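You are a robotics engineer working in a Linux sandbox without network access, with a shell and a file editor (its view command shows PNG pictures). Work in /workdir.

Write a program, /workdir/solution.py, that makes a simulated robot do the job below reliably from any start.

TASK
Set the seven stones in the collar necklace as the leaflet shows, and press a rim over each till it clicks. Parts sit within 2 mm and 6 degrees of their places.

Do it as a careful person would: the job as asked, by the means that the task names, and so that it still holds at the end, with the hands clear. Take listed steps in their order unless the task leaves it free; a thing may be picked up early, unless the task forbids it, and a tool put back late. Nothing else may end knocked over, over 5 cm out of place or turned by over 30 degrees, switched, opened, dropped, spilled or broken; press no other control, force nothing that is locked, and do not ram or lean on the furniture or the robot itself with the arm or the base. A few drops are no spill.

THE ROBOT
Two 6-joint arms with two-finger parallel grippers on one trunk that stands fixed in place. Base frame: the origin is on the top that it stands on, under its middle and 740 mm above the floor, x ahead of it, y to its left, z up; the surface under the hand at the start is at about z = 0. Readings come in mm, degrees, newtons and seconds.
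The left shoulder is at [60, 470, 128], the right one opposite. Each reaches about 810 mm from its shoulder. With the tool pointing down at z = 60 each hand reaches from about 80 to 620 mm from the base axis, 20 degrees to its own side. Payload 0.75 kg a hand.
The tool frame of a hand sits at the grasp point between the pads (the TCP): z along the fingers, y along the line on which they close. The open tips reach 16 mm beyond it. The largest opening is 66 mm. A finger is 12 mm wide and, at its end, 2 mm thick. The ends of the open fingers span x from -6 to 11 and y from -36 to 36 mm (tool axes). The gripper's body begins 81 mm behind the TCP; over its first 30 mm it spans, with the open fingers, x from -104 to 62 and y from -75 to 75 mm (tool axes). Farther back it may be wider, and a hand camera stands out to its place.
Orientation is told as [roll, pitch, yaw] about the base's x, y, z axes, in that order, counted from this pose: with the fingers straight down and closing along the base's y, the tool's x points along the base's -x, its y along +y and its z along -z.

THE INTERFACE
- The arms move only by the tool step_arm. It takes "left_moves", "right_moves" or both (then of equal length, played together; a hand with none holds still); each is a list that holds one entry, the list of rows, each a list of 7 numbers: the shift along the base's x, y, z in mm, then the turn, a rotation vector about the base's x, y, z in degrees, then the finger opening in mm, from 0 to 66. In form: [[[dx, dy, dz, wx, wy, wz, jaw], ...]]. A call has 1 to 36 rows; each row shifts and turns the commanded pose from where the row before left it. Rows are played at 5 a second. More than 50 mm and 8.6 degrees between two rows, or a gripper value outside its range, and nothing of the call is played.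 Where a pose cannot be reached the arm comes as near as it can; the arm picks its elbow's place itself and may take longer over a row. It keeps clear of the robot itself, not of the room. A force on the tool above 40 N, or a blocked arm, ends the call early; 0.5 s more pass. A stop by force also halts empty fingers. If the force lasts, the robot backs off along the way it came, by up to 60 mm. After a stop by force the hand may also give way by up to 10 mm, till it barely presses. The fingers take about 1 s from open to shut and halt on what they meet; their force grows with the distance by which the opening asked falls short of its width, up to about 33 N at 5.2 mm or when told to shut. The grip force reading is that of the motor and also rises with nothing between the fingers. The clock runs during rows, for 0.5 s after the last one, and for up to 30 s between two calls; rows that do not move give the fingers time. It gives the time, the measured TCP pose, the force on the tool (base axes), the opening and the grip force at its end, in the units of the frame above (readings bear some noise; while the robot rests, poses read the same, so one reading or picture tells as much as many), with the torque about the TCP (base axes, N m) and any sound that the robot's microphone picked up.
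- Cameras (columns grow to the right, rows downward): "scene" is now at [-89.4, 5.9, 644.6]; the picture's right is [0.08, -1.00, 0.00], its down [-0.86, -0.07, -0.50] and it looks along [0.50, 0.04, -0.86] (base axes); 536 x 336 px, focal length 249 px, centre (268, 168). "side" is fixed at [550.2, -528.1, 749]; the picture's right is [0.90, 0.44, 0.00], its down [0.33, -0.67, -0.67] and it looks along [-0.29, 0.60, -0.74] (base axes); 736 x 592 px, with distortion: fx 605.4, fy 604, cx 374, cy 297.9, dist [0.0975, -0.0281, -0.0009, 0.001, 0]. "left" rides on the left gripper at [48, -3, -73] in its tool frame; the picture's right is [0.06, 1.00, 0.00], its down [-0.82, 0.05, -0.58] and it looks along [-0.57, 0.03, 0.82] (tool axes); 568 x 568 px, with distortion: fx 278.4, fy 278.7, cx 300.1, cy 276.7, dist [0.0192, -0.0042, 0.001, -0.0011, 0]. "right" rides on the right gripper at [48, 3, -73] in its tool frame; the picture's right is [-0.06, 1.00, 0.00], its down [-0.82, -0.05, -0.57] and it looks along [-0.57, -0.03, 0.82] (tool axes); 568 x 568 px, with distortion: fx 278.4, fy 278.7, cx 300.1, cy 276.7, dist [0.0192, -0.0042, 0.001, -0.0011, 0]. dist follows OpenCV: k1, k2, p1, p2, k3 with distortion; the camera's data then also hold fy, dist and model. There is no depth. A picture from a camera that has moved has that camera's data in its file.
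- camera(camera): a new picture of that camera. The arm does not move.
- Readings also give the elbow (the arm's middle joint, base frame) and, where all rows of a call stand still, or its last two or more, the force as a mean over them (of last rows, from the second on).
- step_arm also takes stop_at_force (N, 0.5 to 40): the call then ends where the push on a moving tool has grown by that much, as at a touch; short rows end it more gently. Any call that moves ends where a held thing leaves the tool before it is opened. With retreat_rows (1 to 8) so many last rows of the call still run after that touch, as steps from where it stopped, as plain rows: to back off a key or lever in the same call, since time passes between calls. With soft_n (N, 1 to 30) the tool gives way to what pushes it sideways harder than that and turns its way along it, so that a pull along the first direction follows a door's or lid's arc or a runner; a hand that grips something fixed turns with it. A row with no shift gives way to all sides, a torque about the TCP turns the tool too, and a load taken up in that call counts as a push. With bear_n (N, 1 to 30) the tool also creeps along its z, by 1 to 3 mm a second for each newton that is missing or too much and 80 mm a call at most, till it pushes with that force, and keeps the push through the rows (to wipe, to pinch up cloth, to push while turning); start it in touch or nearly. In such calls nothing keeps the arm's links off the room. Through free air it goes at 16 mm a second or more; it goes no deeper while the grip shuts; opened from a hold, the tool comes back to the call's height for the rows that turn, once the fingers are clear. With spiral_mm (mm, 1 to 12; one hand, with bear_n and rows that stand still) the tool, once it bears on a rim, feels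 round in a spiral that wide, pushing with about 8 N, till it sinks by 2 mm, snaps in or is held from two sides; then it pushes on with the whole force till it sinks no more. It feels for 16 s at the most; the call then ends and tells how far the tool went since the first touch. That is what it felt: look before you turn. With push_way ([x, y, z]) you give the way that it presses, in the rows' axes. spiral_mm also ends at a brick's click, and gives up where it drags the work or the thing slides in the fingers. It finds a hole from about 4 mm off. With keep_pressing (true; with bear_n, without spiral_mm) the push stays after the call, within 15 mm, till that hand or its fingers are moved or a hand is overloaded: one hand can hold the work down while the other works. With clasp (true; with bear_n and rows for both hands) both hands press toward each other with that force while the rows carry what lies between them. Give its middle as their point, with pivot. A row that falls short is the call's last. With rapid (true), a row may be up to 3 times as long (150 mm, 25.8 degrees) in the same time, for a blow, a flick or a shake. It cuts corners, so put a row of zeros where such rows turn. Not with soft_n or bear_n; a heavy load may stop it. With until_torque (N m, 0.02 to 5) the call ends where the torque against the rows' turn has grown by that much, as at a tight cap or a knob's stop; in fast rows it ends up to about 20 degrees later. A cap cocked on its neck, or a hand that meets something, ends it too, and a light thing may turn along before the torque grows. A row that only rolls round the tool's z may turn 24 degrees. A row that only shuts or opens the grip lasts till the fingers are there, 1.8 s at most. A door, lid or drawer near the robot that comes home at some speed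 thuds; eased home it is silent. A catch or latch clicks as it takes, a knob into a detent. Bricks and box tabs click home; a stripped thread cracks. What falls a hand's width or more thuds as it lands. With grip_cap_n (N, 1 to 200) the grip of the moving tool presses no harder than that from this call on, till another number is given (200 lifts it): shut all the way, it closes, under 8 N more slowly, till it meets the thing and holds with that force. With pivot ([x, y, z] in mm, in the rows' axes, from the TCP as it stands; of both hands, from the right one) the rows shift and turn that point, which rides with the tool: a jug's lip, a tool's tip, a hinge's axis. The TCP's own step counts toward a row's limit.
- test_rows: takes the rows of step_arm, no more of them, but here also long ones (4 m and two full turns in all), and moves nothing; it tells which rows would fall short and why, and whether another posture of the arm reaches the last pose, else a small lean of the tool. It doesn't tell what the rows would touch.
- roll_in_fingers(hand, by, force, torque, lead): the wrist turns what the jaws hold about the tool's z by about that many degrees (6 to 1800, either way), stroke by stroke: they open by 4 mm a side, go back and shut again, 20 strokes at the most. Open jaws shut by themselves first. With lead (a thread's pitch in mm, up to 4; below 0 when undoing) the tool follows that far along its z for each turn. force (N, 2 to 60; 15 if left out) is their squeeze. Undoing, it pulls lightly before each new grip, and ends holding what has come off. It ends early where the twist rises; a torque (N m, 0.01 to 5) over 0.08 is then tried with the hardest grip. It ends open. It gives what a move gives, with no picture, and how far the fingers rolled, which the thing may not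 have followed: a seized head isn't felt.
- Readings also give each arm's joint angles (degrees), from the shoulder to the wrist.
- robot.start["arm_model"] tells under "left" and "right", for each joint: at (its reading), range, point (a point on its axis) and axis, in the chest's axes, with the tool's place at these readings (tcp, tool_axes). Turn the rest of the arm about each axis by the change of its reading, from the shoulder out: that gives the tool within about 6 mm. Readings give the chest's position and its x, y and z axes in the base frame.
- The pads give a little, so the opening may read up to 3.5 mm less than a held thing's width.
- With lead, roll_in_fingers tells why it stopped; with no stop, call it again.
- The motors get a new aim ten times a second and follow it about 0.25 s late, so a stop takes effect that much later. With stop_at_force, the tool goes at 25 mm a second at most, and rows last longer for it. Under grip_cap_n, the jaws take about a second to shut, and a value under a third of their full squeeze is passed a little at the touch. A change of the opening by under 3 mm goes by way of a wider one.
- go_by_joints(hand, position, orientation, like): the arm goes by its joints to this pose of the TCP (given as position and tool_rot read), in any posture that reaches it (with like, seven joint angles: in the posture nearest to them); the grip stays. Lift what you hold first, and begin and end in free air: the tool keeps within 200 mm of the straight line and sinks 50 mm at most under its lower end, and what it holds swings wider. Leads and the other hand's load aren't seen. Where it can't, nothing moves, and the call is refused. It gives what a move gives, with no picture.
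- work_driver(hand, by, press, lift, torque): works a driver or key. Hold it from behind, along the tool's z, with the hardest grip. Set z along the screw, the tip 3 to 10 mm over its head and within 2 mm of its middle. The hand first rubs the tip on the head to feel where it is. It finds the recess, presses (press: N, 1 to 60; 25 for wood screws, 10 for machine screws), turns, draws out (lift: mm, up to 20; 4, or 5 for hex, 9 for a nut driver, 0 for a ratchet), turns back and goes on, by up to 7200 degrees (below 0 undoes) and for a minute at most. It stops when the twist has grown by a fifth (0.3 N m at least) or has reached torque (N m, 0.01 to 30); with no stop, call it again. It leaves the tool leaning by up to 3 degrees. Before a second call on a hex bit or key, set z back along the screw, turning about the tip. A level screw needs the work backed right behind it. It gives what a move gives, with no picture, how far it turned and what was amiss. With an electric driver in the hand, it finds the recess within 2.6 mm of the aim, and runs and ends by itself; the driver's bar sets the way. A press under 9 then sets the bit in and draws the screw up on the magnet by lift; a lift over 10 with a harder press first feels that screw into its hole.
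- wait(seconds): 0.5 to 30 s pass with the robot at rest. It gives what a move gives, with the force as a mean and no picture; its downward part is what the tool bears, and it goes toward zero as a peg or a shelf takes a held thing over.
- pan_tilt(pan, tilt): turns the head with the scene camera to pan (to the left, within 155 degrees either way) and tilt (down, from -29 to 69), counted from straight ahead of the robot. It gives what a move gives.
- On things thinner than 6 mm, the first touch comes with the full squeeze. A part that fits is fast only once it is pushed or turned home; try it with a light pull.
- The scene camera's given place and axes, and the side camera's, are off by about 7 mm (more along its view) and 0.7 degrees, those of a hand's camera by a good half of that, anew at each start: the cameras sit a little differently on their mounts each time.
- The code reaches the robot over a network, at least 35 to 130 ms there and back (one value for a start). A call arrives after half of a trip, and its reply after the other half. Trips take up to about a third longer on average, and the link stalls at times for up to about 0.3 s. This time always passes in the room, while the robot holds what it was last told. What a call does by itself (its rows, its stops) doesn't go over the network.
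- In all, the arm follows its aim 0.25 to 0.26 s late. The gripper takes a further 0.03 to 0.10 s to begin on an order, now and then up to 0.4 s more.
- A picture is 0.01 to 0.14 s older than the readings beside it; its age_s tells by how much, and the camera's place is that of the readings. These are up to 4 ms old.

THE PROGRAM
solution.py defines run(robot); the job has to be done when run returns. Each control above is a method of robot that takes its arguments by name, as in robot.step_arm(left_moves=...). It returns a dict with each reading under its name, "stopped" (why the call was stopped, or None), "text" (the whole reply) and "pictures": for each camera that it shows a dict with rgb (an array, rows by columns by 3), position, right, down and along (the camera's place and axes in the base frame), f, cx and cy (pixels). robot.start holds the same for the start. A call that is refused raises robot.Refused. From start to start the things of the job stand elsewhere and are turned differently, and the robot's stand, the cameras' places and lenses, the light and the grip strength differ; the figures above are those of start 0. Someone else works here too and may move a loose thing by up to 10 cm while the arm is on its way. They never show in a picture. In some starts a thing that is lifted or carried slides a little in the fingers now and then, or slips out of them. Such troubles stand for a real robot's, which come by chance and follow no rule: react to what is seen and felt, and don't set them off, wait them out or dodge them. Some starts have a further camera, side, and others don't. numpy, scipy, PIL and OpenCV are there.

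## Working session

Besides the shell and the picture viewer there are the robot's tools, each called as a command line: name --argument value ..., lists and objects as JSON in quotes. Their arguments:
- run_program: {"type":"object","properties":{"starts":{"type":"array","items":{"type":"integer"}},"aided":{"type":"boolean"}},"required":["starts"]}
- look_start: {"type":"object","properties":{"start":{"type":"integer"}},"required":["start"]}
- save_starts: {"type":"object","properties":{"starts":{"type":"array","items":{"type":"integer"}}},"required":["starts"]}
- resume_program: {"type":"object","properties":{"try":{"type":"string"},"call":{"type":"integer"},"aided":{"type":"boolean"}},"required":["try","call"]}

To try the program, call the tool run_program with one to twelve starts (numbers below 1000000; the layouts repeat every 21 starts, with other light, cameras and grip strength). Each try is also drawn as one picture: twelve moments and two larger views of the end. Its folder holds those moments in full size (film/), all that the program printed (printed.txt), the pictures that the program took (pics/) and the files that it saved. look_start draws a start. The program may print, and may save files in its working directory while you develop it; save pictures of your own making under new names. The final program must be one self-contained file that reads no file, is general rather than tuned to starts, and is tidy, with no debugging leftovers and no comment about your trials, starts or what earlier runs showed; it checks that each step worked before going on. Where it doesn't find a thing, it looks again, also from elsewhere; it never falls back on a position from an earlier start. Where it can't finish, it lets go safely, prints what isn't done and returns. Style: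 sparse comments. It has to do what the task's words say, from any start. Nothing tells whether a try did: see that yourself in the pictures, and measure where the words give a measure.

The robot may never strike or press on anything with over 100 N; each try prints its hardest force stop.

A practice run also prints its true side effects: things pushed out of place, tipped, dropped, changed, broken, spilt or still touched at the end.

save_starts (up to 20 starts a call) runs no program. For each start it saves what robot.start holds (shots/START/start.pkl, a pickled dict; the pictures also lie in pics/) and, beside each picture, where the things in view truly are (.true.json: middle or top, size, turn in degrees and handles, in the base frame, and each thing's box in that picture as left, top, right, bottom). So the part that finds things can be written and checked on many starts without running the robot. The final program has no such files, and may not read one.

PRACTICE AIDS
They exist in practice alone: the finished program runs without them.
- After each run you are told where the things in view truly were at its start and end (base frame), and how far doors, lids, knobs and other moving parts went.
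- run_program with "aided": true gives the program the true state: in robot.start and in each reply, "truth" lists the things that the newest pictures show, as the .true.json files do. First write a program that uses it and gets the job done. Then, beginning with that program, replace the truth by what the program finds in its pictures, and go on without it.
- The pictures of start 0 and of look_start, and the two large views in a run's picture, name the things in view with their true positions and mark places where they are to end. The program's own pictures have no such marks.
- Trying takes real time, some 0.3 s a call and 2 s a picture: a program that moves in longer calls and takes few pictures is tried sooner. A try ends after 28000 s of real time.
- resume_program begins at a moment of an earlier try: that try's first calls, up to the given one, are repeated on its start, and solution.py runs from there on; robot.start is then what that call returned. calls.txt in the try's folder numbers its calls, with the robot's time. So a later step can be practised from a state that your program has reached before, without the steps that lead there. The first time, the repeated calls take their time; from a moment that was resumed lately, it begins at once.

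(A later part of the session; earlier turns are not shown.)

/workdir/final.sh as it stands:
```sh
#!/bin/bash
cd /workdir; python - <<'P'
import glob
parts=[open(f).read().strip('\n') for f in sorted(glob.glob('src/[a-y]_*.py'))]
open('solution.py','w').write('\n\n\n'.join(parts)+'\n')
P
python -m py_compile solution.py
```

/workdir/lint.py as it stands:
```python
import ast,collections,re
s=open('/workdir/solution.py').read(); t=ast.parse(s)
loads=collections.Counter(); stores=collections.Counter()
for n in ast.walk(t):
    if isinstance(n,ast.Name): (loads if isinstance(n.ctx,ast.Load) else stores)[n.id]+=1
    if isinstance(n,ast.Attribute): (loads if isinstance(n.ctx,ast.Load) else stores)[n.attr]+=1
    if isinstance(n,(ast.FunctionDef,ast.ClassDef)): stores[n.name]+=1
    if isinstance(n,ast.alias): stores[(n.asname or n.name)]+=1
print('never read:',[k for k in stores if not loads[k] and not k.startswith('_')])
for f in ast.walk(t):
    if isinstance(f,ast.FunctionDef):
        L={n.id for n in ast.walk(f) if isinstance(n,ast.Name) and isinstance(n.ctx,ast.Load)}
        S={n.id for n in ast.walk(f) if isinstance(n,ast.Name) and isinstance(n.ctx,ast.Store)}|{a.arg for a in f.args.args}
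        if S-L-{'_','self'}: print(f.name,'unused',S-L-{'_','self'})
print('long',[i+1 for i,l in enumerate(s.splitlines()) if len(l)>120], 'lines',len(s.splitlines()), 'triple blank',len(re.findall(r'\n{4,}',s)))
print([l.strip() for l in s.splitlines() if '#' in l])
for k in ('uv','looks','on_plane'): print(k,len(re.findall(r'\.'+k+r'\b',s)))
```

run_program --starts '[0,3,7,10,12,15]' --aided true

```text
start 0: the program ran to its end; ended at 2053 s after 762 calls; force stops 0; side effects: none; picture: runs/026_start0/film.png
truly, at the start (base frame, mm): turquoise cabochon middle [186.0, 225.0, 14.0], turned -118.0 degrees; carnelian cabochon middle [340.0, 248.0, 22.0], turned 127.0 degrees; carnelian cabochon middle [340.0, 124.0, 22.0], turned 164.0 degrees; moonstone cabochon middle [250.0, 209.0, 22.0], turned -159.0 degrees; moonstone cabochon middle [250.0, 117.0, 22.0], turned -122.0 degrees; lapis cabochon middle [250.0, 163.0, 22.0], turned -85.0 degrees; lapis cabochon middle [250.0, 255.0, 22.0], turned -48.0 degrees; large bezel rim middle [340.0, -226.0, 20.0], turned 90.0 degrees; medium bezel rim middle [340.0, -164.0, 20.0], turned 90.0 degrees; medium bezel rim middle [340.0, -288.0, 20.0], turned 90.0 degrees; small bezel rim middle [250.0, -295.0, 20.0], turned 90.0 degrees; small bezel rim middle [250.0, -249.0, 20.0], turned 90.0 degrees; small bezel rim middle [250.0, -203.0, 20.0], turned 90.0 degrees; small bezel rim middle [250.0, -157.0, 20.0], turned 90.0 degrees; collar setting block middle [285.0, -20.0, 24.0], turned -90.0 degrees; green work board middle [325.0, -20.0, 8.0], turned -90.0 degrees
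truly, at the end (base frame, mm): turquoise cabochon middle [211.0, -18.0, 44.0], turned -135.0 degrees; carnelian cabochon middle [219.0, -55.0, 43.0], turned -101.0 degrees; carnelian cabochon middle [220.0, 18.0, 43.0], turned 154.0 degrees; moonstone cabochon middle [237.0, -81.0, 43.0], turned -107.0 degrees; moonstone cabochon middle [238.0, 44.0, 43.0], turned 177.0 degrees; lapis cabochon middle [264.0, 60.0, 43.0], turned 90.0 degrees; lapis cabochon middle [262.0, -97.0, 43.0], turned 50.0 degrees; large bezel rim middle [211.0, -18.0, 41.0], turned 75.0 degrees; medium bezel rim middle [219.0, 18.0, 41.0], turned 51.0 degrees; medium bezel rim middle [219.0, -55.0, 41.0], turned 103.0 degrees; small bezel rim middle [262.0, -97.0, 41.0], turned 157.0 degrees; small bezel rim middle [263.0, 60.0, 41.0], turned 8.0 degrees; small bezel rim middle [237.0, -81.0, 41.0], turned 135.0 degrees; small bezel rim middle [238.0, 44.0, 41.0], turned 56.0 degrees; purple cloth middle [327.0, -473.0, 0.0], its own corners [[199.0, -343.0, 1.0], [195.0, -592.0, 1.0], [447.0, -599.0, 1.0], [451.0, -350.0, 2.0]], 100% lying open; collar setting block middle [285.0, -19.0, 24.0], turned -90.0 degrees
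injected drop
the fingers did not close on a carnelian
the carnelian lay badly for a grasp
injected drop
injected drop
injected drop
the medium rim is no longer where it was
the right arm was stopped: stopped in row 5 (right hand): the held thing left the tool; the commanded pose is now the measured one
the medium rim lay badly for a grasp
All stones and rims are set.
END calls 762 pics 206 sim 2053 real 2503 cpu 199

start 3: the program ran to its end; ended at 2558 s after 917 calls; force stops 0; side effects: none; picture: runs/026_start3/film.png
truly, at the start (base frame, mm): turquoise cabochon middle [410.0, 306.0, 14.0], turned -55.0 degrees; carnelian cabochon middle [340.0, 348.0, 22.0], turned 127.0 degrees; carnelian cabochon middle [340.0, 224.0, 22.0], turned 164.0 degrees; moonstone cabochon middle [250.0, 309.0, 22.0], turned -159.0 degrees; moonstone cabochon middle [250.0, 217.0, 22.0], turned -122.0 degrees; lapis cabochon middle [250.0, 263.0, 22.0], turned -85.0 degrees; lapis cabochon middle [250.0, 355.0, 22.0], turned -48.0 degrees; large bezel rim middle [340.0, -126.0, 20.0], turned 90.0 degrees; medium bezel rim middle [340.0, -64.0, 20.0], turned 90.0 degrees; medium bezel rim middle [340.0, -188.0, 20.0], turned 90.0 degrees; small bezel rim middle [250.0, -195.0, 20.0], turned 90.0 degrees; small bezel rim middle [250.0, -149.0, 20.0], turned 90.0 degrees; small bezel rim middle [250.0, -103.0, 20.0], turned 90.0 degrees; small bezel rim middle [250.0, -57.0, 20.0], turned 90.0 degrees; collar setting block middle [285.0, 80.0, 24.0], turned -90.0 degrees; green work board middle [325.0, 80.0, 8.0], turned -90.0 degrees
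truly, at the end (base frame, mm): turquoise cabochon middle [211.0, 79.0, 44.0], turned -41.0 degrees; carnelian cabochon middle [219.0, 43.0, 43.0], turned 169.0 degrees; carnelian cabochon middle [219.0, 115.0, 43.0], turned 154.0 degrees; moonstone cabochon middle [238.0, 17.0, 43.0], turned -137.0 degrees; moonstone cabochon middle [238.0, 141.0, 43.0], turned 131.0 degrees; lapis cabochon middle [263.0, 158.0, 43.0], turned -150.0 degrees; lapis cabochon middle [263.0, 0.0, 43.0], turned 18.0 degrees; large bezel rim middle [211.0, 79.0, 41.0], turned -120.0 degrees; medium bezel rim middle [219.0, 115.0, 41.0], turned -148.0 degrees; medium bezel rim middle [219.0, 43.0, 41.0], turned 101.0 degrees; small bezel rim middle [210.0, 169.0, 45.0], turned -92.0 degrees; small bezel rim middle [263.0, 158.0, 41.0], turned -171.0 degrees; small bezel rim middle [238.0, 17.0, 41.0], turned 137.0 degrees; small bezel rim middle [238.0, 141.0, 41.0], turned -168.0 degrees; purple cloth middle [327.0, -374.0, 0.0], its own corners [[199.0, -243.0, 1.0], [194.0, -492.0, 1.0], [447.0, -499.0, 1.0], [451.0, -250.0, 2.0]], 100% lying open; collar setting block middle [285.0, 79.0, 24.0], turned -90.0 degrees
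injected drop
injected drop
injected drop
the left hand does not settle
the fingers did not close on a small rim
injected drop
the small rim is no longer where it was
the small rim is no longer where it was
the small rim is no longer where it was
the small rim is no longer where it was
the small rim is no longer where it was
the small rim is no longer where it was
the fingers did not close on a small rim
the small rim is no longer where it was
the fingers did not close on a small rim
the fingers did not close on a small rim
the fingers did not close on a small rim
the small rim for cup 7 cannot be found or set
Not done (cups counted from the left): small rim at cup 7
END calls 917 pics 280 sim 2558 real 2844 cpu 251

start 7: the program ran to its end; ended at 1145 s after 451 calls; force stops 0; side effects: none; picture: runs/026_start7/film.png
truly, at the start (base frame, mm): turquoise cabochon middle [202.0, 117.0, 6.0], turned -94.0 degrees; carnelian cabochon middle [390.0, 248.0, 22.0], turned 127.0 degrees; carnelian cabochon middle [390.0, 124.0, 22.0], turned 164.0 degrees; moonstone cabochon middle [300.0, 209.0, 22.0], turned -159.0 degrees; moonstone cabochon middle [300.0, 117.0, 22.0], turned -122.0 degrees; lapis cabochon middle [300.0, 163.0, 22.0], turned -85.0 degrees; lapis cabochon middle [300.0, 255.0, 22.0], turned -48.0 degrees; large bezel rim middle [390.0, -226.0, 20.0], turned 90.0 degrees; medium bezel rim middle [390.0, -164.0, 20.0], turned 90.0 degrees; medium bezel rim middle [390.0, -288.0, 20.0], turned 90.0 degrees; small bezel rim middle [300.0, -295.0, 20.0], turned 90.0 degrees; small bezel rim middle [300.0, -249.0, 20.0], turned 90.0 degrees; small bezel rim middle [300.0, -203.0, 20.0], turned 90.0 degrees; small bezel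 rim middle [300.0, -157.0, 20.0], turned 90.0 degrees; collar setting block middle [335.0, -20.0, 24.0], turned -90.0 degrees; green work board middle [375.0, -20.0, 8.0], turned -90.0 degrees
truly, at the end (base frame, mm): turquoise cabochon middle [260.0, -21.0, 44.0], turned -124.0 degrees; carnelian cabochon middle [269.0, -57.0, 43.0], turned -162.0 degrees; carnelian cabochon middle [269.0, 16.0, 43.0], turned 154.0 degrees; moonstone cabochon middle [287.0, -83.0, 43.0], turned -79.0 degrees; moonstone cabochon middle [287.0, 42.0, 43.0], turned 158.0 degrees; lapis cabochon middle [312.0, 58.0, 43.0], turned 23.0 degrees; lapis cabochon middle [312.0, -100.0, 43.0], turned 47.0 degrees; large bezel rim middle [261.0, -21.0, 41.0], turned 76.0 degrees; medium bezel rim middle [268.0, 16.0, 41.0], turned 50.0 degrees; medium bezel rim middle [269.0, -57.0, 41.0], turned 101.0 degrees; small bezel rim middle [312.0, -99.0, 41.0], turned 157.0 degrees; small bezel rim middle [312.0, 58.0, 41.0], turned 8.0 degrees; small bezel rim middle [287.0, -83.0, 41.0], turned 137.0 degrees; small bezel rim middle [287.0, 42.0, 41.0], turned 43.0 degrees; purple cloth middle [377.0, -474.0, 0.0], its own corners [[249.0, -343.0, 1.0], [244.0, -592.0, 1.0], [497.0, -599.0, 1.0], [501.0, -350.0, 2.0]], 100% lying open; collar setting block middle [335.0, -20.0, 24.0], turned -90.0 degrees
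injected drop
injected drop
injected drop
injected drop
All stones and rims are set.
END calls 451 pics 115 sim 1145 real 1254 cpu 74

start 10: the program ran to its end; ended at 2599 s after 961 calls; force stops 0; side effects: none; picture: runs/026_start10/film.png
truly, at the start (base frame, mm): turquoise cabochon middle [338.0, 425.0, 6.0], turned 159.0 degrees; carnelian cabochon middle [340.0, 348.0, 22.0], turned 127.0 degrees; carnelian cabochon middle [340.0, 224.0, 22.0], turned 164.0 degrees; moonstone cabochon middle [250.0, 309.0, 22.0], turned -159.0 degrees; moonstone cabochon middle [250.0, 217.0, 22.0], turned -122.0 degrees; lapis cabochon middle [250.0, 263.0, 22.0], turned -85.0 degrees; lapis cabochon middle [250.0, 355.0, 22.0], turned -48.0 degrees; large bezel rim middle [340.0, -126.0, 20.0], turned 90.0 degrees; medium bezel rim middle [340.0, -64.0, 20.0], turned 90.0 degrees; medium bezel rim middle [340.0, -188.0, 20.0], turned 90.0 degrees; small bezel rim middle [250.0, -195.0, 20.0], turned 90.0 degrees; small bezel rim middle [250.0, -149.0, 20.0], turned 90.0 degrees; small bezel rim middle [250.0, -103.0, 20.0], turned 90.0 degrees; small bezel rim middle [250.0, -57.0, 20.0], turned 90.0 degrees; purple cloth middle [327.0, -374.0, 0.0], its own corners [[199.0, -243.0, 1.0], [194.0, -492.0, 1.0], [447.0, -499.0, 1.0], [451.0, -250.0, 2.0]], 100% lying open; collar setting block middle [285.0, 80.0, 24.0], turned -90.0 degrees
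truly, at the end (base frame, mm): turquoise cabochon middle [208.0, 79.0, 44.0], turned 157.0 degrees; carnelian cabochon middle [216.0, 115.0, 43.0], turned 117.0 degrees; carnelian cabochon middle [217.0, 43.0, 43.0], turned 90.0 degrees; moonstone cabochon middle [236.0, 17.0, 43.0], turned 57.0 degrees; moonstone cabochon middle [234.0, 142.0, 43.0], turned -176.0 degrees; lapis cabochon middle [259.0, 158.0, 43.0], turned 147.0 degrees; lapis cabochon middle [261.0, 1.0, 43.0], turned 66.0 degrees; large bezel rim middle [208.0, 79.0, 41.0], turned -104.0 degrees; medium bezel rim middle [216.0, 116.0, 41.0], turned -129.0 degrees; medium bezel rim middle [217.0, 43.0, 41.0], turned 101.0 degrees; small bezel rim middle [261.0, 1.0, 41.0], turned 142.0 degrees; small bezel rim middle [236.0, 17.0, 41.0], turned 137.0 degrees; small bezel rim middle [259.0, 159.0, 41.0], turned -118.0 degrees; small bezel rim middle [235.0, 142.0, 41.0], turned -123.0 degrees; purple cloth middle [327.0, -374.0, 0.0], its own corners [[199.0, -243.0, 1.0], [194.0, -492.0, 1.0], [447.0, -499.0, 1.0], [451.0, -250.0, 2.0]], 100% lying open; collar setting block middle [282.0, 80.0, 24.0], turned -89.0 degrees
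injected drop
the left hand does not settle
the carnelian lay badly for a grasp
injected drop
injected drop
injected drop
the lapis does not sit in its place
injected drop
injected drop
the small rim is no longer where it was
the small rim is no longer where it was
the fingers did not close on a small rim
the fingers did not close on a small rim
the small rim lay badly for a grasp
the small rim lay badly for a grasp
the small rim did not click
the small rim slipped out of the fingers
All stones and rims are set.
END calls 961 pics 265 sim 2598 real 3048 cpu 236

start 12: the program ran to its end; ended at 5986 s after 1952 calls; force stops 0; side effects: none; picture: runs/026_start12/film.png
truly, at the start (base frame, mm): turquoise cabochon middle [427.0, 325.0, 14.0], turned 5.0 degrees; carnelian cabochon middle [340.0, 298.0, 22.0], turned 127.0 degrees; carnelian cabochon middle [340.0, 174.0, 22.0], turned 164.0 degrees; moonstone cabochon middle [250.0, 259.0, 22.0], turned -159.0 degrees; moonstone cabochon middle [250.0, 167.0, 22.0], turned -122.0 degrees; lapis cabochon middle [250.0, 213.0, 22.0], turned -85.0 degrees; lapis cabochon middle [250.0, 305.0, 22.0], turned -48.0 degrees; large bezel rim middle [340.0, -176.0, 20.0], turned 90.0 degrees; medium bezel rim middle [340.0, -114.0, 20.0], turned 90.0 degrees; medium bezel rim middle [340.0, -238.0, 20.0], turned 90.0 degrees; small bezel rim middle [250.0, -245.0, 20.0], turned 90.0 degrees; small bezel rim middle [250.0, -199.0, 20.0], turned 90.0 degrees; small bezel rim middle [250.0, -153.0, 20.0], turned 90.0 degrees; small bezel rim middle [250.0, -107.0, 20.0], turned 90.0 degrees; collar setting block middle [285.0, 30.0, 24.0], turned -90.0 degrees; green work board middle [325.0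, 30.0, 8.0], turned -90.0 degrees
truly, at the end (base frame, mm): turquoise cabochon middle [211.0, 30.0, 44.0], turned 20.0 degrees; carnelian cabochon middle [219.0, -6.0, 43.0], turned -135.0 degrees; carnelian cabochon middle [219.0, 67.0, 43.0], turned 156.0 degrees; moonstone cabochon middle [237.0, -32.0, 43.0], turned -111.0 degrees; moonstone cabochon middle [237.0, 93.0, 43.0], turned 177.0 degrees; lapis cabochon middle [262.0, 109.0, 43.0], turned 113.0 degrees; lapis cabochon middle [263.0, -48.0, 43.0], turned 90.0 degrees; large bezel rim middle [210.0, 30.0, 41.0], turned 75.0 degrees; medium bezel rim middle [219.0, -6.0, 41.0], turned 132.0 degrees; medium bezel rim middle [218.0, 67.0, 41.0], turned 36.0 degrees; small bezel rim middle [262.0, 109.0, 41.0], turned 54.0 degrees; small bezel rim middle [237.0, -32.0, 41.0], turned 137.0 degrees; small bezel rim middle [243.0, 9.0, 45.0], turned 33.0 degrees; small bezel rim middle [237.0, 93.0, 41.0], turned 43.0 degrees; purple cloth middle [327.0, -423.0, 0.0], its own corners [[199.0, -293.0, 1.0], [195.0, -542.0, 1.0], [447.0, -549.0, 1.0], [451.0, -300.0, 2.0]], 100% lying open; collar setting block middle [284.0, 30.0, 24.0], turned -90.0 degrees
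injected drop
injected drop
injected drop
the right hand does not settle
the lapis is no longer where it was
injected drop
injected drop
the fingers did not close on a medium rim
the medium rim is no longer where it was
the fingers did not close on a medium rim
the medium rim is no longer where it was
the right hand does not settle
the medium rim lay badly for a grasp
injected drop
the small rim is no longer where it was
the small rim is no longer where it was
the fingers did not close on a small rim
the fingers did not close on a small rim
the small rim lay badly for a grasp
the small rim lay badly for a grasp
the small rim is no longer where it was
the small rim is no longer where it was
the fingers did not close on a small rim
the small rim lay badly for a grasp
the fingers did not close on a small rim
the small rim is no longer where it was
the small rim is no longer where it was
the fingers did not close on a small rim
the small rim lay badly for a grasp
the small rim is no longer where it was
the fingers did not close on a small rim
the small rim lay badly for a grasp
the small rim for cup 7 cannot be found or set
Not done (cups counted from the left): small rim at cup 7
END calls 1952 pics 607 sim 5986 real 7367 cpu 649

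start 15: the program ran to its end; ended at 1306 s after 543 calls; force stops 0; side effects: none; picture: runs/026_start15/film.png
truly, at the start (base frame, mm): turquoise cabochon middle [427.0, 282.0, 14.0], turned 171.0 degrees; carnelian cabochon middle [340.0, 348.0, 22.0], turned 127.0 degrees; carnelian cabochon middle [340.0, 224.0, 22.0], turned 164.0 degrees; moonstone cabochon middle [250.0, 309.0, 22.0], turned -159.0 degrees; moonstone cabochon middle [250.0, 217.0, 22.0], turned -122.0 degrees; lapis cabochon middle [250.0, 263.0, 22.0], turned -85.0 degrees; lapis cabochon middle [250.0, 355.0, 22.0], turned -48.0 degrees; large bezel rim middle [340.0, -126.0, 20.0], turned 90.0 degrees; medium bezel rim middle [340.0, -64.0, 20.0], turned 90.0 degrees; medium bezel rim middle [340.0, -188.0, 20.0], turned 90.0 degrees; small bezel rim middle [250.0, -195.0, 20.0], turned 90.0 degrees; small bezel rim middle [250.0, -149.0, 20.0], turned 90.0 degrees; small bezel rim middle [250.0, -103.0, 20.0], turned 90.0 degrees; small bezel rim middle [250.0, -57.0, 20.0], turned 90.0 degrees; collar setting block middle [285.0, 80.0, 24.0], turned -90.0 degrees; green work board middle [325.0, 80.0, 8.0], turned -90.0 degrees
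truly, at the end (base frame, mm): turquoise cabochon middle [210.0, 80.0, 44.0], turned -158.0 degrees; carnelian cabochon middle [219.0, 44.0, 43.0], turned 14.0 degrees; carnelian cabochon middle [219.0, 116.0, 43.0], turned 97.0 degrees; moonstone cabochon middle [238.0, 18.0, 43.0], turned -113.0 degrees; moonstone cabochon middle [238.0, 142.0, 43.0], turned -139.0 degrees; lapis cabochon middle [263.0, 159.0, 43.0], turned 129.0 degrees; lapis cabochon middle [263.0, 1.0, 43.0], turned 19.0 degrees; large bezel rim middle [211.0, 80.0, 41.0], turned -120.0 degrees; medium bezel rim middle [219.0, 116.0, 41.0], turned -145.0 degrees; medium bezel rim middle [219.0, 44.0, 41.0], turned 100.0 degrees; small bezel rim middle [263.0, 1.0, 41.0], turned 163.0 degrees; small bezel rim middle [263.0, 159.0, 41.0], turned -171.0 degrees; small bezel rim middle [238.0, 18.0, 41.0], turned 30.0 degrees; small bezel rim middle [238.0, 142.0, 41.0], turned -137.0 degrees; purple cloth middle [327.0, -374.0, 0.0], its own corners [[199.0, -243.0, 1.0], [194.0, -492.0, 1.0], [447.0, -499.0, 1.0], [451.0, -250.0, 2.0]], 100% lying open; collar setting block middle [285.0, 80.0, 24.0], turned -90.0 degrees
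injected drop
injected drop
injected drop
injected drop
injected drop
All stones and rims are set.
END calls 543 pics 136 sim 1306 real 1508 cpu 77
```

```bash
cd /workdir; for s in 3 12; do grep "truth unknown" runs/026_start$s/dev.txt | tail -1 | cut -c1-160; done; grep -c INJECTED runs/026_start*/dev.txt; cp -r src src_v5; ./final.sh; python lint.py; grep -nE "open\(|pickle|truth|dbg|import " solution.py; sed -n '/def pick/,/def close_on/p' solution.py
```

```text
  truth unknown [('small ', -75, 89, 30, 90)]
  truth unknown [('small ', -42, -21, 27, 90)]
runs/026_start0/dev.txt:4
runs/026_start10/dev.txt:6
runs/026_start12/dev.txt:6
runs/026_start15/dev.txt:5
runs/026_start3/dev.txt:4
runs/026_start7/dev.txt:4
never read: ['run']
long [] lines 1351 triple blank 0
['# Boxes: x from, x to, y from, y to, top.', '# An edge set is (points, tangents, outward directions, looks).', '# Unknowns: dead bands, sag of the joints, sag of the shoulder by reach, offset of the commanded pose.', '# Unknowns: joint offsets, sag, local joint errors, tip shift and turn, board shift and turn.']
uv 0
looks 0
on_plane 0
7:import copy
8:import re
9:from collections import Counter
11:import cv2
12:import numpy as np
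13:from scipy.linalg import block_diag
14:from scipy.ndimage import gaussian_filter1d
15:from scipy.spatial.transform import Rotation
    def pick(self, hand, part):
        self.use(hand)
        bench, kind, width = self.bench, part.kind, 2 * part.radius
        bench.loose.remove(part)
        tips, yaw = self.grasp_for(hand, part)
        aside = self.look_aside(hand, part, yaw) if kind in bench.upset else None
        hand.travel(tips + UP * max(24, BLOCK[4] + 9 - tips[2]), yaw, jaw=width + 9)
        part = self.sight(hand, part, 2.5, aside)
        tips, best_yaw = self.grasp_for(hand, part)
        if part.tilt > LEVEL or bench.room(tips, upright(yaw), width + 9) < 2:
            yaw = best_yaw
        cornered = ground(part.foot) <= MAT[4] and bench.room(tips, upright(yaw), width + 9) < 1
        if cornered or part.tilt > LEVEL and bench.missed(part) % 2:
            self.drag_clear(hand, part)
            raise Trouble(f'the {kind} lay badly for a grasp')
        if norm((tips - hand.tips)[:2]) > 3 or hand.tips[2] > tips[2] + 29 or abs(yaw - hand.yaw) > 10 * DEG:
            hand.go((tips + UP * 18, yaw))
            part = self.sight(hand, part, 2.5 if part.inverted else 1.5, aside)
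        tips = self.grasp_for(hand, part, [yaw])[0]
        hand.go((tips + UP * .5, yaw))
        self.close_on(hand, part, tips)

    def drag_clear(self, hand, part):
        """Slides a part to level ground with the shut fingertips: a rim by its hole, a stone by its slope."""
        bench, level = self.bench, ground(part.foot)
        along = np.linspace(0, 1, 9)[:, None, None]
        track = part.foot + compass(24) * (part.radius - 4 + 14 * along)
        way = min(compass(16), key=lambda way: abs(bench.height(track + way * 28 * along) - level).mean())
        hook = part.foot - way * (0 if is_rim(part.kind) else .65 * part.radius)
        above = hook + UP * (14 + part.radius * np.sin(part.tilt))
        hook[2] = max(level + 4.5, bench.height(hook + way * 24 * along).max() + 2.5)
        yaw = max(hand.yaws, key=lambda yaw: bench.room(hook + UP * 5, upright(yaw), 0)
                  + 3 * abs(upright(yaw)[:, 1] @ way) - abs(yaw - hand.yaw) / 2)
        hand.go((np.r_[hook[:2], hand.tips[2]], yaw), jaw=0)
        hand.go((above, yaw))
        hand.settle(above, 1., 1.5)
        hand.nudge(hook, learn=False)
        hand.nudge(hand.tips + way * 24 - UP * 2.5, learn=False)
        hand.go((hand.tips + UP * 30, yaw))

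    def close_on(self, hand, part, tips):
```

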